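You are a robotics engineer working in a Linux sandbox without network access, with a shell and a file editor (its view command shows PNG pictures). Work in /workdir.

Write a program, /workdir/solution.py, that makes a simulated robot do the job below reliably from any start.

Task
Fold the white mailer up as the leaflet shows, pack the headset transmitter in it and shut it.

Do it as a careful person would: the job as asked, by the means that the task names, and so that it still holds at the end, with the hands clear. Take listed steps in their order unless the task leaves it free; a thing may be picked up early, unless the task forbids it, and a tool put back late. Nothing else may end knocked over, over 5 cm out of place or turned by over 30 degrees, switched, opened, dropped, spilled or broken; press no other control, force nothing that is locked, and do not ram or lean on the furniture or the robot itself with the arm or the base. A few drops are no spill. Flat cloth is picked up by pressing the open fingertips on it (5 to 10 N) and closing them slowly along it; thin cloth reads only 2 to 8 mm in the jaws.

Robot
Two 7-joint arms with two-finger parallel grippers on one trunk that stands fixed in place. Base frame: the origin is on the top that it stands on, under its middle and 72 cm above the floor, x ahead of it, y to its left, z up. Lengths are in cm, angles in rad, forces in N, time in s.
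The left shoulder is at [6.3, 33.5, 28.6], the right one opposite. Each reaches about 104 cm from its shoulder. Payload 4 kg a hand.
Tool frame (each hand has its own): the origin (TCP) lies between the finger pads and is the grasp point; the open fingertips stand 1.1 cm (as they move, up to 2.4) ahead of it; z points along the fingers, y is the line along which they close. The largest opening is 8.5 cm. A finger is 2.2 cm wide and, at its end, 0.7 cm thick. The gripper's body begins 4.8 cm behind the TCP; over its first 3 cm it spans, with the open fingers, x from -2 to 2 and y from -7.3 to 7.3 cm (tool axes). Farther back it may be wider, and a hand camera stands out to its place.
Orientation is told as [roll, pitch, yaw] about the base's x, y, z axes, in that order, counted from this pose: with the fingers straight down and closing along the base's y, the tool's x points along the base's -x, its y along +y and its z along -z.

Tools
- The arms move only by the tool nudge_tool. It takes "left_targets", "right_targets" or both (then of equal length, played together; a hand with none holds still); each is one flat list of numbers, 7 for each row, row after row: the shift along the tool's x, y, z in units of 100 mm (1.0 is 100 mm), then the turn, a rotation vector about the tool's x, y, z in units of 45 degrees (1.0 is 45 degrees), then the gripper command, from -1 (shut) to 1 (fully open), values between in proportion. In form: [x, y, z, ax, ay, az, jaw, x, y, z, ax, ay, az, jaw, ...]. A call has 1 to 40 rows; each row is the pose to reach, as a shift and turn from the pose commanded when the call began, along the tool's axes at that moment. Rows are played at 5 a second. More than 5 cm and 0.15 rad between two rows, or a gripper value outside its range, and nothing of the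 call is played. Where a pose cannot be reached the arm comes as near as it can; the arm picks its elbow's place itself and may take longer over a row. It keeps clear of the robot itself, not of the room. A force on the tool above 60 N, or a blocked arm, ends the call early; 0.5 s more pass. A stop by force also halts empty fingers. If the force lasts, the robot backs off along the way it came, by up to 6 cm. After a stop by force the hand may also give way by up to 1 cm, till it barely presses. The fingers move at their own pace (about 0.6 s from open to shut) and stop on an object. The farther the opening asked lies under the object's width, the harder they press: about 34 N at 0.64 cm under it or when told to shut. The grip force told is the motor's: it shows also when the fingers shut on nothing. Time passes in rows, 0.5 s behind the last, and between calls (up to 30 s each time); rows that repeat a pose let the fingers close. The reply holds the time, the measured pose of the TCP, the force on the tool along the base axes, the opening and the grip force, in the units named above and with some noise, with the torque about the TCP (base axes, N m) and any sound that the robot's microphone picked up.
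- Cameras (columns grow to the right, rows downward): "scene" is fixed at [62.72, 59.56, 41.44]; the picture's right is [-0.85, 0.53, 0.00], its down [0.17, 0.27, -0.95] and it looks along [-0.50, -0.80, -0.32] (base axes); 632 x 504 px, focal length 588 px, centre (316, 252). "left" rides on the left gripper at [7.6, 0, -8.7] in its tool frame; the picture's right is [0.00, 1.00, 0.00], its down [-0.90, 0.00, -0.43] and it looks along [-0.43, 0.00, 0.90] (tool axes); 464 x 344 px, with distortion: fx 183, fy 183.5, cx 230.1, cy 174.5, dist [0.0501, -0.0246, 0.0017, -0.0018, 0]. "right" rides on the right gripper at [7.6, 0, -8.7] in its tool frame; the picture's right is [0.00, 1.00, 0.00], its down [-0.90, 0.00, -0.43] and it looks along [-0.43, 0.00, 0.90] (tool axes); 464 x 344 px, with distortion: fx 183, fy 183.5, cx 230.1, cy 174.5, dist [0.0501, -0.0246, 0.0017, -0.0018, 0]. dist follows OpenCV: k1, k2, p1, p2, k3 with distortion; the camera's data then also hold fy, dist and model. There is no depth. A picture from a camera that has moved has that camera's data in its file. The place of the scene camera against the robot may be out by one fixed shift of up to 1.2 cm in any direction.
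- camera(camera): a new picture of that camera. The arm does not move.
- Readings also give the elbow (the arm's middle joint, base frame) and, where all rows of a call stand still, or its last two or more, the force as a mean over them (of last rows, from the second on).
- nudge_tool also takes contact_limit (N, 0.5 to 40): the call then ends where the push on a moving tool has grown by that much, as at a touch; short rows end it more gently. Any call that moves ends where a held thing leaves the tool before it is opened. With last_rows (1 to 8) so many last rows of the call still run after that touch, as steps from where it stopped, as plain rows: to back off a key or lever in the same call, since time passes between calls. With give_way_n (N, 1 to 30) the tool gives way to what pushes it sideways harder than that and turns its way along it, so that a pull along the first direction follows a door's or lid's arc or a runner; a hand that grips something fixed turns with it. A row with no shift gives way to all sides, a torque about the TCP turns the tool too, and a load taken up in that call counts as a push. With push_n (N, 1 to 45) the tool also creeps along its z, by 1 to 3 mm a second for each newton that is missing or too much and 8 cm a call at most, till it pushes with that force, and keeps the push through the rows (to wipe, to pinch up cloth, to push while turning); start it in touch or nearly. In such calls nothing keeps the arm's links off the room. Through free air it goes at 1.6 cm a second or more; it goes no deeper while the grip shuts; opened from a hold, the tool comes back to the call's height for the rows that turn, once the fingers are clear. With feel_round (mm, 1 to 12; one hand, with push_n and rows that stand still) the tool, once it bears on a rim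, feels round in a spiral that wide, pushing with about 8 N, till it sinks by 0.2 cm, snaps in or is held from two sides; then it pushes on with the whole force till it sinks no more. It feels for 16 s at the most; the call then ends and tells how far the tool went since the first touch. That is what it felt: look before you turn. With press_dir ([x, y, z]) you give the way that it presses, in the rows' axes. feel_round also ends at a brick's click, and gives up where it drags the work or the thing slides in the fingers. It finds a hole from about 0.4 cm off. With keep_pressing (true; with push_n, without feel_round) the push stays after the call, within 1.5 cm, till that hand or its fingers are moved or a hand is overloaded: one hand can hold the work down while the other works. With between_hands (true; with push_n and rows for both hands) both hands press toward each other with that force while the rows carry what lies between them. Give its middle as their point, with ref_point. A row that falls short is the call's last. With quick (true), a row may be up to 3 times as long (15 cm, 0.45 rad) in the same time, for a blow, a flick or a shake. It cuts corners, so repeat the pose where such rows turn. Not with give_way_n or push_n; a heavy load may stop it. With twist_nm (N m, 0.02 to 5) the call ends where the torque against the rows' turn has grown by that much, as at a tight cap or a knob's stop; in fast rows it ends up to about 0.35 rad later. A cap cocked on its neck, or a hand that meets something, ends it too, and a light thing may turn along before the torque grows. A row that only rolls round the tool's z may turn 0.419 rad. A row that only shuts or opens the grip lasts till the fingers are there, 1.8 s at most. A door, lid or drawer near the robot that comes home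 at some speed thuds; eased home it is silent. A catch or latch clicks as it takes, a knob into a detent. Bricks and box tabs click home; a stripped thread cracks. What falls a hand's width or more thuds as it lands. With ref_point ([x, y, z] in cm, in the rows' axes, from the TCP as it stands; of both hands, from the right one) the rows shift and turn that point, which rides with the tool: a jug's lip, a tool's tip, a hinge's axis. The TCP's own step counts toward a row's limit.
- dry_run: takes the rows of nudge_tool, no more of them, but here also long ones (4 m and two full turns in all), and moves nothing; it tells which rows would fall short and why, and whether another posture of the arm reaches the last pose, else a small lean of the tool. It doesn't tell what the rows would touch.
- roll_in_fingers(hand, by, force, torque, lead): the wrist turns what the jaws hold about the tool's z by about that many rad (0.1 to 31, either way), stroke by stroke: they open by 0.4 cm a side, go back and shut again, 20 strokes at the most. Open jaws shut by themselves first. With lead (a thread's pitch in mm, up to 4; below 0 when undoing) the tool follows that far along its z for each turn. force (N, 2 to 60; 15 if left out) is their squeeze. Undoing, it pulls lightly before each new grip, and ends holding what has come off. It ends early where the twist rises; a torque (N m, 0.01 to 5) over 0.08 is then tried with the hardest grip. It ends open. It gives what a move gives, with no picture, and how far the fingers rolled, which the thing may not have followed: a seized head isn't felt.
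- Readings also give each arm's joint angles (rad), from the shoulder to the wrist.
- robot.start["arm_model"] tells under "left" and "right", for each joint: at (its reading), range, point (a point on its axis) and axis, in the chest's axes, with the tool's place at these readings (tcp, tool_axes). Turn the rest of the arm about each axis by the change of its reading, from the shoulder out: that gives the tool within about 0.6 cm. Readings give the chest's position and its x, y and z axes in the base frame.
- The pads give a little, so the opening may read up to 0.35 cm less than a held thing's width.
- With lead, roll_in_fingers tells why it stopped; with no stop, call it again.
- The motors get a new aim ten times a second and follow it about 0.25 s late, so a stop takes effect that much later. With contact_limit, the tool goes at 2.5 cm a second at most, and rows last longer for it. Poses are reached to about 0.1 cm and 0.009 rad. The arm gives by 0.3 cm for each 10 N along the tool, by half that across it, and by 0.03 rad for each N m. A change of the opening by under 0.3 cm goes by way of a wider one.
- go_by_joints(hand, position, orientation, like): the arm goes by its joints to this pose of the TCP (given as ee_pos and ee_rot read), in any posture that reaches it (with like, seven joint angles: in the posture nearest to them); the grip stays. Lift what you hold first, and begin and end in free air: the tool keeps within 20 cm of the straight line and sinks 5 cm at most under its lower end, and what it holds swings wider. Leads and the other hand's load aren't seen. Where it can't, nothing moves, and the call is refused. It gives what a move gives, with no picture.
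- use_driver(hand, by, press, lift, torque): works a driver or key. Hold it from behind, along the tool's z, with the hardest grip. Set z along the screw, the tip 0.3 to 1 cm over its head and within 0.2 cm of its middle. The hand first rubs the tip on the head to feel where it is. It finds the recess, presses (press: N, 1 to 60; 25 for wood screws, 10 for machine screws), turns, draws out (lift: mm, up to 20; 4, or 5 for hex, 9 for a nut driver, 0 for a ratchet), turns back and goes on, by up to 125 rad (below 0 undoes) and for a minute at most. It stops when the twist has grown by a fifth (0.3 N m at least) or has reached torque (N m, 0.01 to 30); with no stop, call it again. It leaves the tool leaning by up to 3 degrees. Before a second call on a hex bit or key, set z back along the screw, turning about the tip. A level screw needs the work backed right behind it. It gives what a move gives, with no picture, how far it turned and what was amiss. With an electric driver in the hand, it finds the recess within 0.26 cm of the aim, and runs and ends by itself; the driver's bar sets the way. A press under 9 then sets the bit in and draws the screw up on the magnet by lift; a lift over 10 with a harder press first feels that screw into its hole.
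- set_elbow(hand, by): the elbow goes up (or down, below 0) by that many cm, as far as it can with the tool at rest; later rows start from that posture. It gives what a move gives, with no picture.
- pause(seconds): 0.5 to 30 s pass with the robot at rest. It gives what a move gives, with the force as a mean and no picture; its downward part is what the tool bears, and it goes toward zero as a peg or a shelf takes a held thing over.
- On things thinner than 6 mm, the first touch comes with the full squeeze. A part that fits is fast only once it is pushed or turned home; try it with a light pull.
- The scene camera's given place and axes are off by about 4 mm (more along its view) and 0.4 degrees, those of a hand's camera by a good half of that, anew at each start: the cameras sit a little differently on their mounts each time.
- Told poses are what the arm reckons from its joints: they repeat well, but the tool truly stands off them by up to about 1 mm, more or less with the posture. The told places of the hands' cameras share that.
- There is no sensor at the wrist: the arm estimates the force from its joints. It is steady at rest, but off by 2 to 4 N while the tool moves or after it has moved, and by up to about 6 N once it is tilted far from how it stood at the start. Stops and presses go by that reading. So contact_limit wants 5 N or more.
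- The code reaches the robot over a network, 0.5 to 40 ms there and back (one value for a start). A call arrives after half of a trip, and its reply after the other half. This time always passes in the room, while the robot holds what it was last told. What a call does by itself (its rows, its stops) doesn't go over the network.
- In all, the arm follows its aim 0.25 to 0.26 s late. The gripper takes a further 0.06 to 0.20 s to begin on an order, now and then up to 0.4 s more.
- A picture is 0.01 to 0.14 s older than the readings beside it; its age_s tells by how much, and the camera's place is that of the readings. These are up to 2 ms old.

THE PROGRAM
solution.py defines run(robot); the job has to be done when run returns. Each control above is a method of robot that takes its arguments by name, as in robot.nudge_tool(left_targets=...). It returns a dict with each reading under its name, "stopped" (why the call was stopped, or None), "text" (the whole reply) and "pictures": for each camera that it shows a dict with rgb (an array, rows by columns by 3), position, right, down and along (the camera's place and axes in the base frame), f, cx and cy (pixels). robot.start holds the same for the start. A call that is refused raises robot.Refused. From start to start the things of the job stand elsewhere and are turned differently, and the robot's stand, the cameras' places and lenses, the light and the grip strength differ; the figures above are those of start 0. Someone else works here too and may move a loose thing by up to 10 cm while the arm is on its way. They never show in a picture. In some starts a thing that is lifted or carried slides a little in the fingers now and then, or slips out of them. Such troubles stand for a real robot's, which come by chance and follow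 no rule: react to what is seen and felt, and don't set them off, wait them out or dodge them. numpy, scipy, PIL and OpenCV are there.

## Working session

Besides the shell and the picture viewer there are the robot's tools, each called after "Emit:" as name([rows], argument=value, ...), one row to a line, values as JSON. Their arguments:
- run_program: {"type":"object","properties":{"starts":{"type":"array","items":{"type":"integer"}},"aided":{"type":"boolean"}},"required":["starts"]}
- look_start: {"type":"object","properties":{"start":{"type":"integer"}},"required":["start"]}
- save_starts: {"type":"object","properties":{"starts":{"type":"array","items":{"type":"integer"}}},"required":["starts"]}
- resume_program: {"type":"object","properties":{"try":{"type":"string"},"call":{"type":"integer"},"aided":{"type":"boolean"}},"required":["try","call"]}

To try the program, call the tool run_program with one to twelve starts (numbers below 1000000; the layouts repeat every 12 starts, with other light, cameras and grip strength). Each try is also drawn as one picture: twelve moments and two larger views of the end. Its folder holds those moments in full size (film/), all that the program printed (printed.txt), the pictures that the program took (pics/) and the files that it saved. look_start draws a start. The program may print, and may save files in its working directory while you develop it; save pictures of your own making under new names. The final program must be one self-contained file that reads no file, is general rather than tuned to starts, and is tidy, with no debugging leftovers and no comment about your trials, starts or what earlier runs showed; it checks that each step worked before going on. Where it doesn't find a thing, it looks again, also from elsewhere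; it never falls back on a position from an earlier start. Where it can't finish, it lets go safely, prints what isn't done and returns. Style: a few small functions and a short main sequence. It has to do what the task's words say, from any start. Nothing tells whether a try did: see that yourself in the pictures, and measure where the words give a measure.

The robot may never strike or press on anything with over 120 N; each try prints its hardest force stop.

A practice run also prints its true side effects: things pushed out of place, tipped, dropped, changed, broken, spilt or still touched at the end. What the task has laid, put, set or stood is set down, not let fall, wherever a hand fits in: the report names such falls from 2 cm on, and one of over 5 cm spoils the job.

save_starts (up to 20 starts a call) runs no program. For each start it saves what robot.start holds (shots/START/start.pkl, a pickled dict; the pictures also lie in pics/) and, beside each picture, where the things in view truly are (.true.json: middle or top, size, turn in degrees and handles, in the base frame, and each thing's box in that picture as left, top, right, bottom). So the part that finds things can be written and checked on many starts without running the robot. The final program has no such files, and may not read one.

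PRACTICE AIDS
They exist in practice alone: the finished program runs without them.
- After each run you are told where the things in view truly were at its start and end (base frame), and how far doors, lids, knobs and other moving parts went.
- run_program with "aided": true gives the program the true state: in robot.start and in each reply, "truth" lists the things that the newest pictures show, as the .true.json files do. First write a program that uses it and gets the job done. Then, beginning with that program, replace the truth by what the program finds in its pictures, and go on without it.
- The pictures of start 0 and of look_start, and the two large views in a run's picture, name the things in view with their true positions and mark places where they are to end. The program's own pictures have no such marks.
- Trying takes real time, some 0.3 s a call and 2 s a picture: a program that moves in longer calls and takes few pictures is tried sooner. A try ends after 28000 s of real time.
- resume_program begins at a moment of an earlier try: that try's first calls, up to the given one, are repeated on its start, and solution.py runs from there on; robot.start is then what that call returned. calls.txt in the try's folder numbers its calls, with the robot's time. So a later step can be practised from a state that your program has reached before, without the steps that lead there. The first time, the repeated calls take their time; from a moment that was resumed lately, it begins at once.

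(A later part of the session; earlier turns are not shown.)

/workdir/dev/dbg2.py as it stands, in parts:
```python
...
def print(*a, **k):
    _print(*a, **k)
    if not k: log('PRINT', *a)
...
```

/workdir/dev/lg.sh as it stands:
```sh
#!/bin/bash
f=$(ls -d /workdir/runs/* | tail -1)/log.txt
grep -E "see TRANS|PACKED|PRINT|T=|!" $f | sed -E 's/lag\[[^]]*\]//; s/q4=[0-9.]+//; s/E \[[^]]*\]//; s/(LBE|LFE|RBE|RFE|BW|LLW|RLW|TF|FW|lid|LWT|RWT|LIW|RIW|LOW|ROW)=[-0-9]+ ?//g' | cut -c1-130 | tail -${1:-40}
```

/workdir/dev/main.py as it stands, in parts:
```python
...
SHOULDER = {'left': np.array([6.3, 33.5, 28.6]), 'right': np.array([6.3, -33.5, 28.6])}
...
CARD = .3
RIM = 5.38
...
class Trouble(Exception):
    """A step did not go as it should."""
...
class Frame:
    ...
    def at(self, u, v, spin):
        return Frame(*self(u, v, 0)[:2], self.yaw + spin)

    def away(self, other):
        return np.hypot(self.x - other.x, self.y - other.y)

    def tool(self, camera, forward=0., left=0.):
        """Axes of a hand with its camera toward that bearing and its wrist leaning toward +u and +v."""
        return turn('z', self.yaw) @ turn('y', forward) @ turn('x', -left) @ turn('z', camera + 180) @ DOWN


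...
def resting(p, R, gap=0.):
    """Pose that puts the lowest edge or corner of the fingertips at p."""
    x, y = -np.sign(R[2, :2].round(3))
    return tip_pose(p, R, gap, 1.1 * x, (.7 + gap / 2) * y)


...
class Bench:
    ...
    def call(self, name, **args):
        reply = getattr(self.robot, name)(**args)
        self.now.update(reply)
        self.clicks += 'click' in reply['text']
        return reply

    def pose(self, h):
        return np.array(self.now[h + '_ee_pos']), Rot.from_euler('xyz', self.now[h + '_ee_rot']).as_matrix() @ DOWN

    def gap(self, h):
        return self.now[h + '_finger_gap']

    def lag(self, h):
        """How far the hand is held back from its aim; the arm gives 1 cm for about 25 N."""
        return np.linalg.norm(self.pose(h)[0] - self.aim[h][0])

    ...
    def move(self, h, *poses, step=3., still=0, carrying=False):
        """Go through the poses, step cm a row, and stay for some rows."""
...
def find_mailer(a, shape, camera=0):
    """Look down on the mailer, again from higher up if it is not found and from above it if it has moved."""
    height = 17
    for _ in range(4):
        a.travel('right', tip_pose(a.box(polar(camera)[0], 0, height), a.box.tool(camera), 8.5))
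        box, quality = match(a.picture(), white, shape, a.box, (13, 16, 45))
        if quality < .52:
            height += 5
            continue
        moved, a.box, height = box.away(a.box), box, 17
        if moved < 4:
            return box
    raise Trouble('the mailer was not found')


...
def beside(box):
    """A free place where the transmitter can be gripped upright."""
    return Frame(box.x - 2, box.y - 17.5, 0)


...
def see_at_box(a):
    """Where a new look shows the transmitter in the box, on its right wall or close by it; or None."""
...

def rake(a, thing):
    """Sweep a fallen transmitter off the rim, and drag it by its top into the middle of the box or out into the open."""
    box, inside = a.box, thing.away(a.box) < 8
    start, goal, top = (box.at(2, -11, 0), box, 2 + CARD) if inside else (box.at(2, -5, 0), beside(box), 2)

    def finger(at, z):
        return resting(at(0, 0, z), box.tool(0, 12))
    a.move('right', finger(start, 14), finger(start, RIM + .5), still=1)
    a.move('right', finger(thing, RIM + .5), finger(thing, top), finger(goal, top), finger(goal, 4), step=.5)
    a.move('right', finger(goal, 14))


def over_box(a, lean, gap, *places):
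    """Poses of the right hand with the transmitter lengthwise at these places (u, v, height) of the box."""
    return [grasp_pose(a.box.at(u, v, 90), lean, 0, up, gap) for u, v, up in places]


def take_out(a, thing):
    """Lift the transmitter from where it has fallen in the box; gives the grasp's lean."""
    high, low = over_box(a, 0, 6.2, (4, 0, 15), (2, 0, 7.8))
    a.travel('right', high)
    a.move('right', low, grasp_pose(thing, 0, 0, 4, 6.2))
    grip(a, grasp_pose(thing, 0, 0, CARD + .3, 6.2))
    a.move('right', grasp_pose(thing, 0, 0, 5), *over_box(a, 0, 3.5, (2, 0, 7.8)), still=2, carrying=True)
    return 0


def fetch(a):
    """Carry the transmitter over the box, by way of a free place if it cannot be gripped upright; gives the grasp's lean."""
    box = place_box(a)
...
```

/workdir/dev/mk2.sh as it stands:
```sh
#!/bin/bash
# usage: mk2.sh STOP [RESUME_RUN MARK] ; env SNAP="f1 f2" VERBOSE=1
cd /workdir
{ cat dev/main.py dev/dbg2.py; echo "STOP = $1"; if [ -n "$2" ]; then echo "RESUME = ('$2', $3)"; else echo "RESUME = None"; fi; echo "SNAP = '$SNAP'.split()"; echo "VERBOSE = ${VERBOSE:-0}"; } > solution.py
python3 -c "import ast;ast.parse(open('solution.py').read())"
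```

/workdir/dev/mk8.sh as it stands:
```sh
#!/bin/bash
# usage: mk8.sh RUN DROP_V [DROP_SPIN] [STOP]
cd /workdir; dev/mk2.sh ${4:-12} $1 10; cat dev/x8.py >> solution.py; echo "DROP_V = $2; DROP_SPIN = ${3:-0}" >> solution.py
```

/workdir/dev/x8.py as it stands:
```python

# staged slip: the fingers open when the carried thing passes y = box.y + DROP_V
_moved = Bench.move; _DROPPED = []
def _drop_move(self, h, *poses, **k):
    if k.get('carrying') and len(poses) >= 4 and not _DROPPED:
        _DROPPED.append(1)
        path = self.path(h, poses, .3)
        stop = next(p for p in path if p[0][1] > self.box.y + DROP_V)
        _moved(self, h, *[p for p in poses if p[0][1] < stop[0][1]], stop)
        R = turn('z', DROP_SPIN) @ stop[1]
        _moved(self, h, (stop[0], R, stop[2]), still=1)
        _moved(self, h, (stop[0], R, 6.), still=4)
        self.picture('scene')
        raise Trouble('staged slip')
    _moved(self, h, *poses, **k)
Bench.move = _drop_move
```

Emit:
resume_program(try="038_start79", call=224, aided=true)

```text
start 79: the program ran to its end; ended at 563 s after 89 calls; force stops 4, the hardest at 66 N; side effects: transmitter was dropped, not set down; headset transmitter was let fall 6 cm into its place; picture: runs/049_start79/film.png
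truly, at the start (base frame, cm): white mailer middle [16.4, -8.0, 0.2], turned 83.0 degrees; headset transmitter middle [-0.4, -22.9, 1.2], turned 37.0 degrees; white mailer inside top [16.0, -7.9, 0.3], turned 83.0 degrees; white mailer right front ear middle [25.3, 1.3, 0.2], turned to -0.0 degrees (shut 90.0, open 0.0); white mailer front wall middle [24.2, -8.9, 0.2], turned to 0.0 degrees (shut 90.0, open 0.0); white mailer right outer wall middle [17.7, 2.9, 0.2], turned to -0.0 degrees (shut 90.0, open 0.0); white mailer right wall top middle [18.0, 5.7, 0.2], turned to 0.0 degrees (shut 90.0, open 0.0); white mailer right inner wall middle [18.4, 8.5, 0.2], turned to 0.0 degrees (shut 90.0, open 0.0); white mailer left front ear middle [22.9, -19.1, 0.2], turned to -0.0 degrees (shut 90.0, open 0.0); white mailer left inner wall middle [14.5, -24.5, 0.2], turned to 0.0 degrees (shut 90.0, open 0.0); white mailer left wall top middle [14.8, -21.7, 0.2], turned to 0.0 degrees (shut 90.0, open 0.0); white mailer left outer wall middle [15.2, -18.8, 0.2], turned to -0.0 degrees (shut 90.0, open 0.0); white mailer right back ear middle [10.0, 3.1, 0.2], turned to 0.0 degrees (shut 90.0, open 0.0); white mailer back wall middle [8.7, -7.1, 0.2], turned to -0.0 degrees (shut 90.0, open 0.0); white mailer left back ear middle [7.6, -17.3, 0.2], turned to 0.0 degrees (shut 90.0, open 0.0); white mailer right lid wing middle [2.1, 2.8, 0.2], turned to 0.0 degrees (shut 90.0, open 0.0)
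truly, at the end (base frame, cm): white mailer middle [23.0, 0.5, 0.2], turned 89.0 degrees; headset transmitter middle [22.4, -2.5, 2.7], turned 103.0 degrees; white mailer inside top [22.6, 0.6, 0.3], turned 89.0 degrees; white mailer tuck flap middle [14.4, 0.6, 16.3], turned to 60.8 degrees (shut 90.0, open 0.0); white mailer left lid wing middle [16.8, -6.7, 10.7], turned to 88.2 degrees (shut 90.0, open 0.0); white mailer lid middle [15.3, 0.6, 9.9], turned to -20.9 degrees (shut 90.0, open 0.0); white mailer right lid wing middle [16.9, 7.9, 10.7], turned to 86.6 degrees (shut 90.0, open 0.0); white mailer left wall top middle [22.9, -7.5, 5.3], turned to 90.6 degrees (shut 90.0, open 0.0); white mailer right wall top middle [23.0, 8.6, 5.2], turned to 93.2 degrees (shut 90.0, open 0.0); white mailer back wall middle [17.5, 0.6, 2.7], turned to 86.2 degrees (shut 90.0, open 0.0); white mailer front wall middle [28.2, 0.5, 2.7], turned to 90.3 degrees (shut 90.0, open 0.0); white mailer left inner wall middle [22.9, -7.1, 2.7], turned to 88.6 degrees (shut 90.0, open 0.0); white mailer left outer wall middle [22.9, -7.8, 2.7], turned to 89.4 degrees (shut 90.0, open 0.0); white mailer left back ear middle [19.8, -7.4, 2.7], turned to 89.4 degrees (shut 90.0, open 0.0); white mailer right inner wall middle [23.0, 8.2, 2.7], turned to 86.0 degrees (shut 90.0, open 0.0); white mailer right outer wall middle [23.0, 8.9, 2.7], turned to 89.4 degrees (shut 90.0, open 0.0)
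truly, parts that move: white mailer right front ear turns from 90 (shut) to 0 (open) degrees: -0 at the start, -0 to -0 on the way, -0 at the end; white mailer front wall turns from 90 (shut) to 0 (open) degrees: 0 at the start, 0 to 90.3 on the way, 90.3 at the end; white mailer right outer wall turns from 90 (shut) to 0 (open) degrees: -0 at the start, -0 to 89.4 on the way, 89.4 at the end; white mailer right wall top turns from 90 (shut) to 0 (open) degrees: 0 at the start, 0 to 93.2 on the way, 93.2 at the end; white mailer right inner wall turns from 90 (shut) to 0 (open) degrees: 0 at the start, 0 to 86 on the way, 86 at the end; white mailer left front ear turns from 90 (shut) to 0 (open) degrees: -0 at the start, -0 to -0 on the way, -0 at the end; white mailer left inner wall turns from 90 (shut) to 0 (open) degrees: 0 at the start, 0 to 88.6 on the way, 88.6 at the end; white mailer left wall top turns from 90 (shut) to 0 (open) degrees: 0 at the start, 0 to 90.7 on the way, 90.6 at the end
Could not pack the transmitter: staged slip
Could not pack the transmitter: stopped in row 27 (right hand): the force on the tool passed its limit at 66 N (the readings are from after the stop); the commanded pose is now the measured one
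Could not pack the transmitter: stopped in row 27 (right hand): the force on the tool passed its limit at 66 N (the readings are from after the stop); the commanded pose is now the measured one
Could not pack the transmitter: stopped in row 26 (right hand): the force on the tool passed its limit at 66 N (the readings are from after the stop); the commanded pose is now the measured one
Could not pack the transmitter: stopped in row 26 (right hand): the force on the tool passed its limit at 66 N (the readings are from after the stop); the commanded pose is now the measured one
GAVE UP
```

```bash
cd /workdir && dev/lg.sh 70 | sed -n '/g6.0/,$p'; cp dev/main.py solution.py
```

```text
[254] _drop_move:1020 r  F2 g6.02  | M=[23.0,5.2,0.2]/90/0 T=[22.5,3.0,2.7]/103/90 
PRINT Could not pack the transmitter: staged slip
[266] see TRANSMITTER 22.40 2.55 103.7 q=0.44 err -0.10 -0.45 0.7  | 
   ! stop stopped in row 27 (right hand): the force on the tool passed its limit at 66 N (the readings are from after th
PRINT Could not pack the transmitter: stopped in row 27 (right hand): the force on the tool passed its limit at 66 N (the readings
[273] _drop_move:1023 r  F1 g3.49  | M=[23.0,4.6,0.2]/90/0 T=[22.5,1.6,2.7]/103/90
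[278] see TRANSMITTER 22.25 1.94 102.8 q=0.43 err -0.25 0.34 -0.2  | 
   ! stop stopped in row 27 (right hand): the force on the tool passed its limit at 66 N (the readings are from after th
PRINT Could not pack the transmitter: stopped in row 27 (right hand): the force on the tool passed its limit at 66 N (the readings
[285] _drop_move:1023 r  F2 g3.49  | M=[22.9,3.0,0.1]/90/0 T=[22.4,0.0,2.7]/103/90
[292] see TRANSMITTER 22.54 0.15 103.7 q=0.43 err 0.14 0.15 0.7  | 
   ! stop stopped in row 26 (right hand): the force on the tool passed its limit at 66 N (the readings are from after th
PRINT Could not pack the transmitter: stopped in row 26 (right hand): the force on the tool passed its limit at 66 N (the readings
[299] _drop_move:1023 r  F1 g3.49  | M=[23.0,2.0,0.2]/90/0 T=[22.4,-1.0,2.7]/103/90
[304] see TRANSMITTER 22.24 -0.83 101.3 q=0.46 err -0.16 0.17 -1.7  | 
   ! stop stopped in row 26 (right hand): the force on the tool passed its limit at 66 N (the readings are from after th
PRINT Could not pack the transmitter: stopped in row 26 (right hand): the force on the tool passed its limit at 66 N (the readings
[311] _drop_move:1023 r  F1 g3.49  | M=[23.0,0.5,0.2]/89/0 T=[22.4,-2.5,2.7]/103/90
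PRINT GAVE UP
```

```bash
cd /workdir && python3 - <<'E'
s=open('dev/main.py').read()
i=s.index('def rake(a, thing):'); j=s.index('def over_box(')
s=s[:i]+'''def rake(a, thing):
    """Sweep a fallen transmitter off the rim, and drag it by its top into the middle of the box or out into the open.

    If it is felt standing on its side, it is tipped over toward that place instead.
    """
    box, inside = a.box, thing.away(a.box) < 8
    start, goal, top = (box.at(2, -11, 0), box, 2 + CARD) if inside else (box.at(2, -5, 0), beside(box), 2)

    def finger(at, z):
        return resting(at(.5, 0, 0) * 0 + at(0, 0, z), box.tool(0, 12))
    a.move('right', finger(start, 14), finger(start, RIM + .5), still=1)
    a.move('right', finger(thing, RIM + .5), finger(thing, top + 2.3), step=.5, still=1)
    if a.lag('right') > .2:
        goal, top = min(thing.at(0, -3.5, 0), thing.at(0, 3.5, 0), key=goal.away), top + 2.3
    a.move('right', finger(thing, top), finger(goal, top), finger(goal, top + 1.5), step=.5)
    a.move('right', finger(goal, 14))


def find_fallen(a):
    """Where a transmitter that has fallen in the box lies, once it is flat in the middle; None if it lies outside."""
    for raked in range(5):
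        thing = see_at_box(a)
        if not thing or (raked and thing.away(a.box) < 1):
            return thing
        rake(a, thing)
    raise Trouble('the transmitter would not come off the wall')


'''.replace("at(.5, 0, 0) * 0 + ","")+s[j:]
s=s.replace("""    for _ in range(4):
        fallen = see_at_box(a)
        if not fallen or fallen.away(a.box) < 1:
            break
        rake(a, fallen)
    else:
        raise Trouble('the transmitter would not come off the wall')
""","""    fallen = find_fallen(a)
""")
open('dev/main.py','w').write(s)
E
sed -n '/^def see_at_box/,/the job/p' dev/main.py; dev/mk8.sh 038_start79 -2 22
```

```text
def see_at_box(a):
    """Where a new look shows the transmitter in the box, on its right wall or close by it; or None."""
    box, picture, along = find_mailer(a, BOX), a.picture(), np.linspace(-3, 4, 15)
    thing, quality = match(picture, navy, TRANSMITTER, box.at(0, 0, 90), (3, 5, 90))
    if quality > .36:
        return thing
    by_wall = sample(picture, navy(picture), np.array([[box(u, -9.2, 6.5) for u in along]]))[0] > .3
    return box.at(along[by_wall].mean() - 1, -12.5, 90) if by_wall.sum() > 3 else None


def rake(a, thing):
    """Sweep a fallen transmitter off the rim, and drag it by its top into the middle of the box or out into the open.

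    If it is felt standing on its side, it is tipped over toward that place instead.
    """
    box, inside = a.box, thing.away(a.box) < 8
    start, goal, top = (box.at(2, -11, 0), box, 2 + CARD) if inside else (box.at(2, -5, 0), beside(box), 2)

    def finger(at, z):
        return resting(at(0, 0, z), box.tool(0, 12))
    a.move('right', finger(start, 14), finger(start, RIM + .5), still=1)
    a.move('right', finger(thing, RIM + .5), finger(thing, top + 2.3), step=.5, still=1)
    if a.lag('right') > .2:
        goal, top = min(thing.at(0, -3.5, 0), thing.at(0, 3.5, 0), key=goal.away), top + 2.3
    a.move('right', finger(thing, top), finger(goal, top), finger(goal, top + 1.5), step=.5)
    a.move('right', finger(goal, 14))


def find_fallen(a):
    """Where a transmitter that has fallen in the box lies, once it is flat in the middle; None if it lies outside."""
    for raked in range(5):
        thing = see_at_box(a)
        if not thing or (raked and thing.away(a.box) < 1):
            return thing
        rake(a, thing)
    raise Trouble('the transmitter would not come off the wall')


def over_box(a, lean, gap, *places):
    """Poses of the right hand with the transmitter lengthwise at these places (u, v, height) of the box."""
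    return [grasp_pose(a.box.at(u, v, 90), lean, 0, up, gap) for u, v, up in places]


def take_out(a, thing):
    """Lift the transmitter from where it has fallen in the box; gives the grasp's lean."""
    high, low = over_box(a, 0, 6.2, (4, 0, 15), (2, 0, 7.8))
    a.travel('right', high)
    a.move('right', low, grasp_pose(thing, 0, 0, 4, 6.2))
    grip(a, grasp_pose(thing, 0, 0, CARD + .3, 6.2))
    a.move('right', grasp_pose(thing, 0, 0, 5), *over_box(a, 0, 3.5, (2, 0, 7.8)), still=2, carrying=True)
    return 0


def fetch(a):
    """Carry the transmitter over the box, by way of a free place if it cannot be gripped upright; gives the grasp's lean."""
    box = place_box(a)
    lean, tilt = pick_up(a, find_transmitter(a))
    if lean > 10 or tilt:
        a.shift('right', (0, 0, 2.2), carrying=True)
        set_down(a, beside(box), lean, tilt, 0, 7.5)
        lean, tilt = pick_up(a, beside(box))
        expect(lean <= 10 and not tilt, 'the transmitter cannot be gripped upright')
    a.shift('right', (0, 0, 2.2), carrying=True)
    a.move('right', *over_box(a, lean, 3.5, (-1, -16, 2.2), (-1, -14.5, 7.8), (2, -10, 7.8), (2, 0, 7.8)), carrying=True)
    return lean


def pack(a):
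    """Lay the transmitter lengthwise in the middle of the box."""
    fallen = find_fallen(a)
    lean = take_out(a, fallen) if fallen else fetch(a)
    a.move('right', *over_box(a, lean, 3.5, (.4, 0, 5)), carrying=True)
    set_down(a, a.box.at(.15, 0, 90), lean, 0, CARD + .3, 5.4)
    a.move('right', *over_box(a, lean, 5.4, (3, 0, 9), (4, 0, 15)))
    laid = see_at_box(a)
    expect(laid and laid.away(a.box) < 2.2, 'the transmitter is not in the middle of the box')


# ---------------------------------------------------------------- the job
```

Emit:
resume_program(try="038_start79", call=224, aided=true)

```text
start 79: the program ran to its end; ended at 580 s after 90 calls; force stops 0; side effects: none; picture: runs/050_start79/film.png
truly, at the start (base frame, cm): white mailer middle [16.4, -8.0, 0.2], turned 83.0 degrees; headset transmitter middle [-0.4, -22.9, 1.2], turned 37.0 degrees; white mailer inside top [16.0, -7.9, 0.3], turned 83.0 degrees; white mailer right front ear middle [25.3, 1.3, 0.2], turned to -0.0 degrees (shut 90.0, open 0.0); white mailer front wall middle [24.2, -8.9, 0.2], turned to 0.0 degrees (shut 90.0, open 0.0); white mailer right outer wall middle [17.7, 2.9, 0.2], turned to -0.0 degrees (shut 90.0, open 0.0); white mailer right wall top middle [18.0, 5.7, 0.2], turned to 0.0 degrees (shut 90.0, open 0.0); white mailer right inner wall middle [18.4, 8.5, 0.2], turned to 0.0 degrees (shut 90.0, open 0.0); white mailer left front ear middle [22.9, -19.1, 0.2], turned to -0.0 degrees (shut 90.0, open 0.0); white mailer left inner wall middle [14.5, -24.5, 0.2], turned to 0.0 degrees (shut 90.0, open 0.0); white mailer left wall top middle [14.8, -21.7, 0.2], turned to 0.0 degrees (shut 90.0, open 0.0); white mailer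 left outer wall middle [15.2, -18.8, 0.2], turned to -0.0 degrees (shut 90.0, open 0.0); white mailer right back ear middle [10.0, 3.1, 0.2], turned to 0.0 degrees (shut 90.0, open 0.0); white mailer back wall middle [8.7, -7.1, 0.2], turned to -0.0 degrees (shut 90.0, open 0.0); white mailer left back ear middle [7.6, -17.3, 0.2], turned to 0.0 degrees (shut 90.0, open 0.0); white mailer right lid wing middle [2.1, 2.8, 0.2], turned to 0.0 degrees (shut 90.0, open 0.0)
truly, at the end (base frame, cm): white mailer middle [22.5, 5.3, 0.2], turned 91.0 degrees; headset transmitter middle [22.9, 5.3, 1.5], turned 92.0 degrees; white mailer lid middle [22.5, 5.3, 5.0], turned to 91.1 degrees (shut 90.0, open 0.0); white mailer back wall middle [17.3, 5.2, 2.7], turned to 91.5 degrees (shut 90.0, open 0.0); white mailer right wall top middle [22.4, 13.3, 5.2], turned to 93.0 degrees (shut 90.0, open 0.0); white mailer left wall top middle [22.6, -2.7, 5.3], turned to 90.7 degrees (shut 90.0, open 0.0); white mailer right lid wing middle [22.4, 12.5, 3.2], turned to 88.7 degrees (shut 90.0, open 0.0); white mailer left lid wing middle [22.6, -1.9, 3.2], turned to 88.7 degrees (shut 90.0, open 0.0); white mailer right inner wall middle [22.4, 12.9, 2.7], turned to 86.2 degrees (shut 90.0, open 0.0); white mailer left inner wall middle [22.6, -2.3, 2.7], turned to 88.5 degrees (shut 90.0, open 0.0); white mailer tuck flap middle [27.5, 5.4, 2.6], turned to 88.4 degrees (shut 90.0, open 0.0); white mailer front wall middle [27.8, 5.4, 2.7], turned to 88.9 degrees (shut 90.0, open 0.0); white mailer right outer wall middle [22.4, 13.6, 2.7], turned to 89.5 degrees (shut 90.0, open 0.0); white mailer left outer wall middle [22.6, -3.1, 2.7], turned to 89.5 degrees (shut 90.0,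 open 0.0); cap electrode middle [11.8, 51.2, 1.8], turned 90.0 degrees; leaflet middle [-25.7, 1.0, 13.3], turned 106.0 degrees
truly, parts that move: white mailer right front ear turns from 90 (shut) to 0 (open) degrees: -0 at the start, -0 to -0 on the way, -0 at the end; white mailer front wall turns from 90 (shut) to 0 (open) degrees: 0 at the start, 0 to 90.3 on the way, 88.9 at the end; white mailer right outer wall turns from 90 (shut) to 0 (open) degrees: -0 at the start, -0 to 89.5 on the way, 89.5 at the end; white mailer right wall top turns from 90 (shut) to 0 (open) degrees: 0 at the start, 0 to 93.2 on the way, 93 at the end; white mailer right inner wall turns from 90 (shut) to 0 (open) degrees: 0 at the start, 0 to 86.2 on the way, 86.2 at the end; white mailer left front ear turns from 90 (shut) to 0 (open) degrees: -0 at the start, -0 to -0 on the way, -0 at the end; white mailer left inner wall turns from 90 (shut) to 0 (open) degrees: 0 at the start, 0 to 88.5 on the way, 88.5 at the end; white mailer left wall top turns from 90 (shut) to 0 (open) degrees: 0 at the start, 0 to 90.7 on the way, 90.7 at the end
Could not pack the transmitter: staged slip
```

```bash
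cd /workdir && dev/lg.sh 70 | sed -n '/g6.0/,$p'; cp dev/main.py solution.py
```

```text
[254] _drop_move:1030 r  F2 g6.02  | M=[23.0,5.2,0.2]/90/0 T=[24.3,3.0,1.5]/106/0 
PRINT Could not pack the transmitter: staged slip
[266] see TRANSMITTER 24.00 3.08 107.2 q=0.86 err -0.30 0.08 1.2  | 
[269] _drop_move:1033 r  F1 g0.00  | T=[23.2,5.3,1.5]/107/0
[273] see TRANSMITTER 22.89 5.37 106.4 q=0.94 err -0.31 0.07 -0.6  | 
[276] _drop_move:1033 r  F1 g6.24  | M=[22.5,5.2,0.2]/91/0 T=[22.8,5.3,1.5]/107/0
[277] _drop_move:1033 r  F1 g4.83  | M=[22.5,5.2,0.1]/91/0 T=[22.9,5.3,1.5]/107/0
[278] _drop_move:1033 r  F1 g4.83  | T=[24.8,5.2,8.7]/91/0
[279] _drop_move:1033 r  F1 g4.83  | T=[23.1,5.2,5.9]/91/0
[280] _drop_move:1033 r  F1 g4.83  | T=[22.9,5.2,2.9]/91/0
[281] _drop_move:1033 r  F0 g4.83  | T=[22.9,5.2,2.4]/91/0
[282] _drop_move:1033 r  F0 g4.83  | T=[22.9,5.2,1.9]/91/0
[283] _drop_move:1033 r  F2 g4.83  | T=[22.9,5.2,1.5]/91/0
[289] see TRANSMITTER 22.58 5.31 90.6 q=0.92 err -0.32 0.11 -0.4  | 
   ! stop stopped in row 1 (left hand): the held thing left the tool; the commanded pose is now the measured one
[301] _drop_move:1033 r  F29 g6.24  | T=[22.9,5.3,1.5]/91/0 
[305] pause | T=[22.9,5.3,1.5]/92/0
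   ! stop stopped in row 1 (right hand): the held thing left the tool; the commanded pose is now the measured one
```

```bash
cd /workdir && cp dev/main.py dev/bak/main_050.py; head -5 runs/049_start79/calls.txt; grep -n "" runs/049_start79/calls.txt | sed -n '/camera/p' | tail -16; cat > dev/x9.py <<'E'

_mark0 = mark; _ONCE = []
def mark(a, k):
    if not _ONCE:
        _ONCE.append(1); a.call('pause', seconds=.5)
        a.aim = {h: (*a.pose(h), min(a.gap(h), 8.5)) for h in SHOULDER}
    _mark0(a, k)
E
dev/mk2.sh 12 038_start79 10; cat dev/x9.py >> solution.py
```

```text
1 0.0 s camera
2 7.5 s go_by_joints
3 8.4 s nudge_tool
4 8.4 s camera
5 15.9 s go_by_joints
229:229 440.7 s camera
231:231 443.5 s camera
233:233 446.2 s camera
235:235 447.9 s camera
246:246 463.3 s camera
248:248 464.9 s camera
255:255 476.7 s camera
265:265 491.6 s camera
266:266 491.9 s camera
277:277 509.4 s camera
278:278 509.7 s camera
289:289 526.9 s camera
291:291 528.3 s camera
292:292 528.5 s camera
303:303 546.2 s camera
304:304 546.5 s camera
```

Emit:
resume_program(try="049_start79", call=263, aided=true)

```text
start 79: the program ran to its end; ended at 593 s after 57 calls; force stops 0; side effects: none; picture: runs/051_start79/film.png
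truly, at the start (base frame, cm): white mailer middle [16.4, -8.0, 0.2], turned 83.0 degrees; headset transmitter middle [-0.4, -22.9, 1.2], turned 37.0 degrees; white mailer inside top [16.0, -7.9, 0.3], turned 83.0 degrees; white mailer right front ear middle [25.3, 1.3, 0.2], turned to -0.0 degrees (shut 90.0, open 0.0); white mailer front wall middle [24.2, -8.9, 0.2], turned to 0.0 degrees (shut 90.0, open 0.0); white mailer right outer wall middle [17.7, 2.9, 0.2], turned to -0.0 degrees (shut 90.0, open 0.0); white mailer right wall top middle [18.0, 5.7, 0.2], turned to 0.0 degrees (shut 90.0, open 0.0); white mailer right inner wall middle [18.4, 8.5, 0.2], turned to 0.0 degrees (shut 90.0, open 0.0); white mailer left front ear middle [22.9, -19.1, 0.2], turned to -0.0 degrees (shut 90.0, open 0.0); white mailer left inner wall middle [14.5, -24.5, 0.2], turned to 0.0 degrees (shut 90.0, open 0.0); white mailer left wall top middle [14.8, -21.7, 0.2], turned to 0.0 degrees (shut 90.0, open 0.0); white mailer left outer wall middle [15.2, -18.8, 0.2], turned to -0.0 degrees (shut 90.0, open 0.0); white mailer right back ear middle [10.0, 3.1, 0.2], turned to 0.0 degrees (shut 90.0, open 0.0); white mailer back wall middle [8.7, -7.1, 0.2], turned to -0.0 degrees (shut 90.0, open 0.0); white mailer left back ear middle [7.6, -17.3, 0.2], turned to 0.0 degrees (shut 90.0, open 0.0); white mailer right lid wing middle [2.1, 2.8, 0.2], turned to 0.0 degrees (shut 90.0, open 0.0)
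truly, at the end (base frame, cm): white mailer middle [22.9, 5.3, 0.2], turned 91.0 degrees; headset transmitter middle [23.0, 5.1, 1.5], turned 92.0 degrees; white mailer lid middle [22.9, 5.3, 5.1], turned to 90.4 degrees (shut 90.0, open 0.0); white mailer back wall middle [17.7, 5.2, 2.7], turned to 91.4 degrees (shut 90.0, open 0.0); white mailer right wall top middle [22.8, 13.3, 5.2], turned to 93.0 degrees (shut 90.0, open 0.0); white mailer left wall top middle [23.0, -2.7, 5.3], turned to 90.7 degrees (shut 90.0, open 0.0); white mailer right lid wing middle [22.8, 12.5, 3.3], turned to 88.7 degrees (shut 90.0, open 0.0); white mailer left lid wing middle [23.0, -2.0, 3.3], turned to 88.7 degrees (shut 90.0, open 0.0); white mailer tuck flap middle [27.9, 5.4, 2.7], turned to 89.1 degrees (shut 90.0, open 0.0); white mailer right inner wall middle [22.8, 12.9, 2.7], turned to 86.2 degrees (shut 90.0, open 0.0); white mailer left inner wall middle [23.0, -2.4, 2.7], turned to 88.5 degrees (shut 90.0, open 0.0); white mailer front wall middle [28.2, 5.4, 2.7], turned to 89.0 degrees (shut 90.0, open 0.0); white mailer right outer wall middle [22.8, 13.6, 2.7], turned to 89.5 degrees (shut 90.0, open 0.0); white mailer left outer wall middle [23.0, -3.1, 2.7], turned to 89.4 degrees (shut 90.0, open 0.0); cap electrode middle [11.8, 51.2, 1.8], turned 90.0 degrees
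truly, parts that move: white mailer right front ear turns from 90 (shut) to 0 (open) degrees: -0 at the start, -0 to -0 on the way, -0 at the end; white mailer front wall turns from 90 (shut) to 0 (open) degrees: 0 at the start, 0 to 90.3 on the way, 89 at the end; white mailer right outer wall turns from 90 (shut) to 0 (open) degrees: -0 at the start, -0 to 89.5 on the way, 89.5 at the end; white mailer right wall top turns from 90 (shut) to 0 (open) degrees: 0 at the start, 0 to 93.2 on the way, 93 at the end; white mailer right inner wall turns from 90 (shut) to 0 (open) degrees: 0 at the start, 0 to 86.2 on the way, 86.2 at the end; white mailer left front ear turns from 90 (shut) to 0 (open) degrees: -0 at the start, -0 to -0 on the way, -0 at the end; white mailer left inner wall turns from 90 (shut) to 0 (open) degrees: 0 at the start, 0 to 88.6 on the way, 88.5 at the end; white mailer left wall top turns from 90 (shut) to 0 (open) degrees: 0 at the start, 0 to 90.7 on the way, 90.7 at the end
```

```bash
cd /workdir && dev/lg.sh 70; cp dev/main.py solution.py
```

```text
[225] pause | M=[23.0,5.2,0.2]/90/0 T=[22.5,3.0,2.7]/103/90 
[228] see TRANSMITTER 22.28 3.44 103.9 q=0.45 err -0.22 0.44 0.9  | 
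[231] rake:805 r  F1 g0.00  | M=[23.0,5.2,0.2]/91/0 T=[25.1,3.6,1.5]/95/0
[235] see TRANSMITTER 24.85 3.66 95.8 q=0.83 err -0.25 0.06 0.8  | 
[238] rake:805 r  F1 g0.00  | T=[23.2,5.2,1.5]/95/0
[242] see TRANSMITTER 22.92 5.33 96.3 q=0.95 err -0.28 0.13 1.3  | 
[245] grip:744 r  F4 g6.21  | M=[22.9,5.2,0.3]/91/1 T=[23.1,5.2,1.6]/95/1 
[246] grip:746 r  F2 g4.80  | M=[22.9,5.2,0.1]/91/0 T=[22.9,5.1,1.5]/97/0 
[247] take_out:830 r  F2 g4.80  | T=[24.9,5.1,8.7]/91/0
[248] pack:852 r  F1 g4.80  | T=[23.3,5.1,5.8]/91/0
[249] set_down:774 r  F3 g4.80  | T=[23.0,5.1,2.9]/91/0
[250] set_down:774 r  F2 g4.80  | T=[23.0,5.1,2.4]/91/0
[251] set_down:774 r  F2 g4.80  | T=[23.0,5.1,1.9]/91/0
[252] set_down:774 r  F1 g4.80  | T=[23.0,5.1,1.5]/91/0
[258] see TRANSMITTER 22.66 5.17 89.9 q=0.94 err -0.34 0.07 -1.1  | 
[268] close_lid:671 l  F8 g5.41  | T=[23.0,5.1,1.5]/92/0 
   ! stop stopped in row 1 (right hand): the held thing left the tool; the commanded pose is now the measured one
```

```bash
cd /workdir && cp dev/main.py solution.py && cp dev/main.py dev/bak/main_final.py; wc -l solution.py; grep -nE "open\(|pickle|truth|DROP|log\(|start [0-9]|trial|earlier" solution.py; python3 - <<'E'
import ast,re
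s=open('/workdir/solution.py').read();t=ast.parse(s)
names=[n.name for n in ast.walk(t) if isinstance(n,(ast.FunctionDef,ast.ClassDef))]+[x.id for n in t.body if isinstance(n,ast.Assign) for x in n.targets if isinstance(x,ast.Name)]
print('unused:',[n for n in names if len(re.findall(r'\b'+n+r'\b',s))<2], 'longest line',max(map(len,s.split('\n'))))
E
python3 dev/fake.py 31.5 | grep -E "^1[01] "; python3 dev/fake.py 26.7 | grep -E "^1[01] "
```

```text
909 solution.py
unused: ['run', '__call__'] longest line 131
10 pack the transmitter 492
11 shut the lid 534
10 pack the transmitter 486
11 shut the lid 528
```

Emit:
run_program(starts=[108,109,110,111,112,113,114,115,116,117,118,119])

```text
start 108: the program ran to its end; ended at 540 s after 270 calls; force stops 0; side effects: none; picture: runs/052_start108/film.png
truly, at the start (base frame, cm): white mailer middle [21.2, -1.5, 0.2], turned 98.0 degrees; headset transmitter middle [23.2, -35.9, 1.2], turned 133.0 degrees; white mailer inside top [20.9, -1.5, 0.3], turned 98.0 degrees; white mailer left inner wall middle [23.6, -17.9, 0.2], turned to 0.0 degrees (shut 90.0, open 0.0); white mailer left wall top middle [23.2, -15.1, 0.2], turned to 0.0 degrees (shut 90.0, open 0.0); white mailer left outer wall middle [22.8, -12.3, 0.2], turned to -0.0 degrees (shut 90.0, open 0.0); white mailer front wall middle [28.9, -0.4, 0.2], turned to 0.0 degrees (shut 90.0, open 0.0); white mailer left front ear middle [30.3, -10.6, 0.2], turned to -0.0 degrees (shut 90.0, open 0.0); white mailer left back ear middle [15.1, -12.7, 0.2], turned to 0.0 degrees (shut 90.0, open 0.0); white mailer right front ear middle [27.4, 9.8, 0.2], turned to -0.0 degrees (shut 90.0, open 0.0); white mailer left lid wing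 middle [7.1, -12.6, 0.2], turned to 0.0 degrees (shut 90.0, open 0.0)
truly, at the end (base frame, cm): white mailer middle [24.4, 5.3, 0.2], turned 91.0 degrees; white mailer lid middle [24.4, 5.3, 5.0], turned to 91.1 degrees (shut 90.0, open 0.0); white mailer back wall middle [19.2, 5.2, 2.7], turned to 91.5 degrees (shut 90.0, open 0.0); white mailer left wall top middle [24.6, -2.7, 5.3], turned to 89.9 degrees (shut 90.0, open 0.0); white mailer right wall top middle [24.3, 13.3, 5.2], turned to 93.0 degrees (shut 90.0, open 0.0); white mailer left lid wing middle [24.5, -1.9, 3.2], turned to 88.7 degrees (shut 90.0, open 0.0); white mailer right lid wing middle [24.3, 12.5, 3.2], turned to 90.1 degrees (shut 90.0, open 0.0); white mailer left inner wall middle [24.5, -2.3, 2.8], turned to 89.3 degrees (shut 90.0, open 0.0); white mailer tuck flap middle [29.4, 5.4, 2.6], turned to 88.4 degrees (shut 90.0, open 0.0); white mailer right inner wall middle [24.3, 13.0, 2.7], turned to 86.2 degrees (shut 90.0, open 0.0); white mailer front wall middle [29.7, 5.4, 2.7], turned to 88.9 degrees (shut 90.0, open 0.0); white mailer left outer wall middle [24.6, -3.0, 2.7], turned to 89.4 degrees (shut 90.0, open 0.0); white mailer right outer wall middle [24.2, 13.7, 2.7], turned to 89.5 degrees (shut 90.0, open 0.0); white mailer left front ear middle [27.6, -2.6, 2.6], turned to 89.7 degrees (shut 90.0, open 0.0); leaflet middle [-19.9, -2.2, 13.3], turned 85.0 degrees
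truly, parts that move: white mailer left inner wall turns from 90 (shut) to 0 (open) degrees: 0 at the start, 0 to 108.8 on the way, 89.3 at the end; white mailer left wall top turns from 90 (shut) to 0 (open) degrees: 0 at the start, 0 to 99.2 on the way, 89.9 at the end; white mailer left outer wall turns from 90 (shut) to 0 (open) degrees: -0 at the start, -0 to 90.6 on the way, 89.4 at the end; white mailer front wall turns from 90 (shut) to 0 (open) degrees: 0 at the start, 0 to 152 on the way, 88.9 at the end; white mailer left front ear turns from 90 (shut) to 0 (open) degrees: -0 at the start, -49.7 to 165.7 on the way, 89.7 at the end; white mailer left back ear turns from 90 (shut) to 0 (open) degrees: 0 at the start, -42.5 to 161.3 on the way, 89.5 at the end; white mailer right front ear turns from 90 (shut) to 0 (open) degrees: -0 at the start, -49.7 to 167.4 on the way, 89.4 at the end; white mailer left lid wing turns from 90 (shut) to 0 (open) degrees: 0 at the start, 0 to 152.1 on the way, 88.7 at the end
The mailer is folded, packed and shut.

start 109: the program ran to its end; ended at 544 s after 274 calls; force stops 0; side effects: none; picture: runs/052_start109/film.png
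truly, at the start (base frame, cm): white mailer middle [17.0, 0.8, 0.2], turned 96.0 degrees; headset transmitter middle [17.5, -33.5, 1.2], turned -142.0 degrees; white mailer inside top [16.6, 0.7, 0.3], turned 96.0 degrees; white mailer left front ear middle [25.7, -8.6, 0.2], turned to -0.0 degrees (shut 90.0, open 0.0); white mailer front wall middle [24.7, 1.6, 0.2], turned to 0.0 degrees (shut 90.0, open 0.0); white mailer right front ear middle [23.4, 11.8, 0.2], turned to -0.0 degrees (shut 90.0, open 0.0); white mailer left outer wall middle [18.2, -10.1, 0.2], turned to -0.0 degrees (shut 90.0, open 0.0); white mailer left wall top middle [18.5, -12.9, 0.2], turned to 0.0 degrees (shut 90.0, open 0.0); white mailer left inner wall middle [18.8, -15.7, 0.2], turned to 0.0 degrees (shut 90.0, open 0.0); white mailer right outer wall middle [15.7, 11.6, 0.2], turned to -0.0 degrees (shut 90.0, open 0.0); white mailer left back ear middle [10.5, -10.3, 0.2], turned to 0.0 degrees (shut 90.0, open 0.0); white mailer right wall top middle [15.4, 14.5, 0.2], turned to 0.0 degrees (shut 90.0, open 0.0); white mailer back wall middle [9.2, -0.1, 0.2], turned to -0.0 degrees (shut 90.0, open 0.0); white mailer right inner wall middle [15.1, 17.3, 0.2], turned to 0.0 degrees (shut 90.0, open 0.0); white mailer right back ear middle [8.2, 10.1, 0.2], turned to 0.0 degrees (shut 90.0, open 0.0); white mailer left lid wing middle [2.5, -9.9, 0.2], turned to 0.0 degrees (shut 90.0, open 0.0)
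truly, at the end (base frame, cm): white mailer middle [24.9, 5.2, 0.2], turned 90.0 degrees; headset transmitter middle [25.1, 5.3, 1.5], turned -89.0 degrees; white mailer inside top [24.5, 5.2, 0.3], turned 90.0 degrees; white mailer lid middle [24.9, 5.2, 5.0], turned to 91.1 degrees (shut 90.0, open 0.0); white mailer back wall middle [19.7, 5.2, 2.7], turned to 91.5 degrees (shut 90.0, open 0.0); white mailer left wall top middle [24.9, -2.8, 5.3], turned to 86.7 degrees (shut 90.0, open 0.0); white mailer right wall top middle [24.8, 13.3, 5.2], turned to 92.2 degrees (shut 90.0, open 0.0); white mailer left lid wing middle [24.9, -2.0, 3.2], turned to 88.7 degrees (shut 90.0, open 0.0); white mailer right lid wing middle [24.8, 12.4, 3.2], turned to 91.5 degrees (shut 90.0, open 0.0); white mailer left inner wall middle [24.9, -2.4, 2.8], turned to 92.5 degrees (shut 90.0, open 0.0); white mailer tuck flap middle [29.9, 5.3, 2.6], turned to 88.3 degrees (shut 90.0, open 0.0); white mailer right inner wall middle [24.8, 12.9, 2.7], turned to 87.0 degrees (shut 90.0, open 0.0); white mailer front wall middle [30.3, 5.3, 2.7], turned to 86.5 degrees (shut 90.0, open 0.0); white mailer left outer wall middle [24.9, -3.1, 2.7], turned to 89.4 degrees (shut 90.0, open 0.0); white mailer right outer wall middle [24.8, 13.6, 2.7], turned to 89.4 degrees (shut 90.0, open 0.0); white mailer left front ear middle [28.1, -2.7, 2.7], turned to 89.5 degrees (shut 90.0, open 0.0)
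truly, parts that move: white mailer left front ear turns from 90 (shut) to 0 (open) degrees: -0 at the start, -38 to 160.4 on the way, 89.5 at the end; white mailer front wall turns from 90 (shut) to 0 (open) degrees: 0 at the start, 0 to 149.2 on the way, 86.5 at the end; white mailer right front ear turns from 90 (shut) to 0 (open) degrees: -0 at the start, -38 to 165.2 on the way, 89.4 at the end; white mailer left outer wall turns from 90 (shut) to 0 (open) degrees: -0 at the start, -0.1 to 90.5 on the way, 89.4 at the end; white mailer left wall top turns from 90 (shut) to 0 (open) degrees: 0 at the start, 0 to 99.3 on the way, 86.7 at the end; white mailer left inner wall turns from 90 (shut) to 0 (open) degrees: 0 at the start, 0 to 107.6 on the way, 92.5 at the end; white mailer right outer wall turns from 90 (shut) to 0 (open) degrees: -0 at the start, -0.1 to 90.7 on the way, 89.4 at the end; white mailer left back ear turns from 90 (shut) to 0 (open) degrees: 0 at the start, -40.9 to 161.6 on the way, 89.5 at the end
The mailer is folded, packed and shut.

start 110: the program ran to its end; ended at 554 s after 278 calls; force stops 0; side effects: none; picture: runs/052_start110/film.png
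truly, at the start (base frame, cm): white mailer middle [14.5, -3.6, 0.2], turned 67.0 degrees; headset transmitter middle [17.6, -33.8, 1.2], turned -89.0 degrees; white mailer inside top [14.2, -3.5, 0.3], turned 67.0 degrees; white mailer left front ear middle [17.7, -16.1, 0.2], turned to -0.0 degrees (shut 90.0, open 0.0); white mailer left inner wall middle [8.2, -19.0, 0.2], turned to 0.0 degrees (shut 90.0, open 0.0); white mailer left wall top middle [9.2, -16.4, 0.2], turned to 0.0 degrees (shut 90.0, open 0.0); white mailer left outer wall middle [10.4, -13.7, 0.2], turned to -0.0 degrees (shut 90.0, open 0.0); white mailer front wall middle [21.7, -6.6, 0.2], turned to 0.0 degrees (shut 90.0, open 0.0); white mailer right front ear middle [25.6, 2.9, 0.2], turned to -0.0 degrees (shut 90.0, open 0.0); white mailer left back ear middle [3.5, -10.2, 0.2], turned to 0.0 degrees (shut 90.0, open 0.0)
truly, at the end (base frame, cm): white mailer middle [24.3, 5.2, 0.2], turned 92.0 degrees; white mailer lid middle [24.3, 5.2, 5.0], turned to 91.1 degrees (shut 90.0, open 0.0); white mailer back wall middle [19.1, 5.1, 2.7], turned to 91.5 degrees (shut 90.0, open 0.0); white mailer right wall top middle [24.1, 13.2, 5.2], turned to 93.2 degrees (shut 90.0, open 0.0); white mailer left wall top middle [24.6, -2.8, 5.3], turned to 89.9 degrees (shut 90.0, open 0.0); white mailer right lid wing middle [24.1, 12.5, 3.2], turned to 88.7 degrees (shut 90.0, open 0.0); white mailer left lid wing middle [24.5, -2.0, 3.2], turned to 88.8 degrees (shut 90.0, open 0.0); white mailer right inner wall middle [24.1, 12.9, 2.7], turned to 86.0 degrees (shut 90.0, open 0.0); white mailer left inner wall middle [24.5, -2.4, 2.8], turned to 89.3 degrees (shut 90.0, open 0.0);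 white mailer tuck flap middle [29.3, 5.4, 2.6], turned to 88.4 degrees (shut 90.0, open 0.0); white mailer front wall middle [29.6, 5.4, 2.7], turned to 88.9 degrees (shut 90.0, open 0.0); white mailer right outer wall middle [24.1, 13.6, 2.7], turned to 89.5 degrees (shut 90.0, open 0.0); white mailer left outer wall middle [24.6, -3.1, 2.7], turned to 89.4 degrees (shut 90.0, open 0.0); white mailer right front ear middle [27.1, 13.3, 2.6], turned to 89.4 degrees (shut 90.0, open 0.0); leaflet middle [-21.9, -3.1, 13.3], turned 78.0 degrees
truly, parts that move: white mailer left front ear turns from 90 (shut) to 0 (open) degrees: -0 at the start, -49.6 to 164 on the way, 89.4 at the end; white mailer left inner wall turns from 90 (shut) to 0 (open) degrees: 0 at the start, 0 to 108 on the way, 89.3 at the end; white mailer left wall top turns from 90 (shut) to 0 (open) degrees: 0 at the start, 0 to 99.1 on the way, 89.9 at the end; white mailer left outer wall turns from 90 (shut) to 0 (open) degrees: -0 at the start, -0 to 90.6 on the way, 89.4 at the end; white mailer front wall turns from 90 (shut) to 0 (open) degrees: 0 at the start, 0 to 152 on the way, 88.9 at the end; white mailer right front ear turns from 90 (shut) to 0 (open) degrees: -0 at the start, -49.6 to 167.2 on the way, 89.4 at the end; white mailer left back ear turns from 90 (shut) to 0 (open) degrees: 0 at the start, -37 to 161.7 on the way, 89.5 at the end; white mailer right inner wall turns from 90 (shut) to 0 (open) degrees: 0 at the start, 0 to 109.3 on the way, 86 at the end
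The mailer is folded, packed and shut.

start 111: the program ran to its end; ended at 553 s after 276 calls; force stops 0; side effects: none; picture: runs/052_start111/film.png
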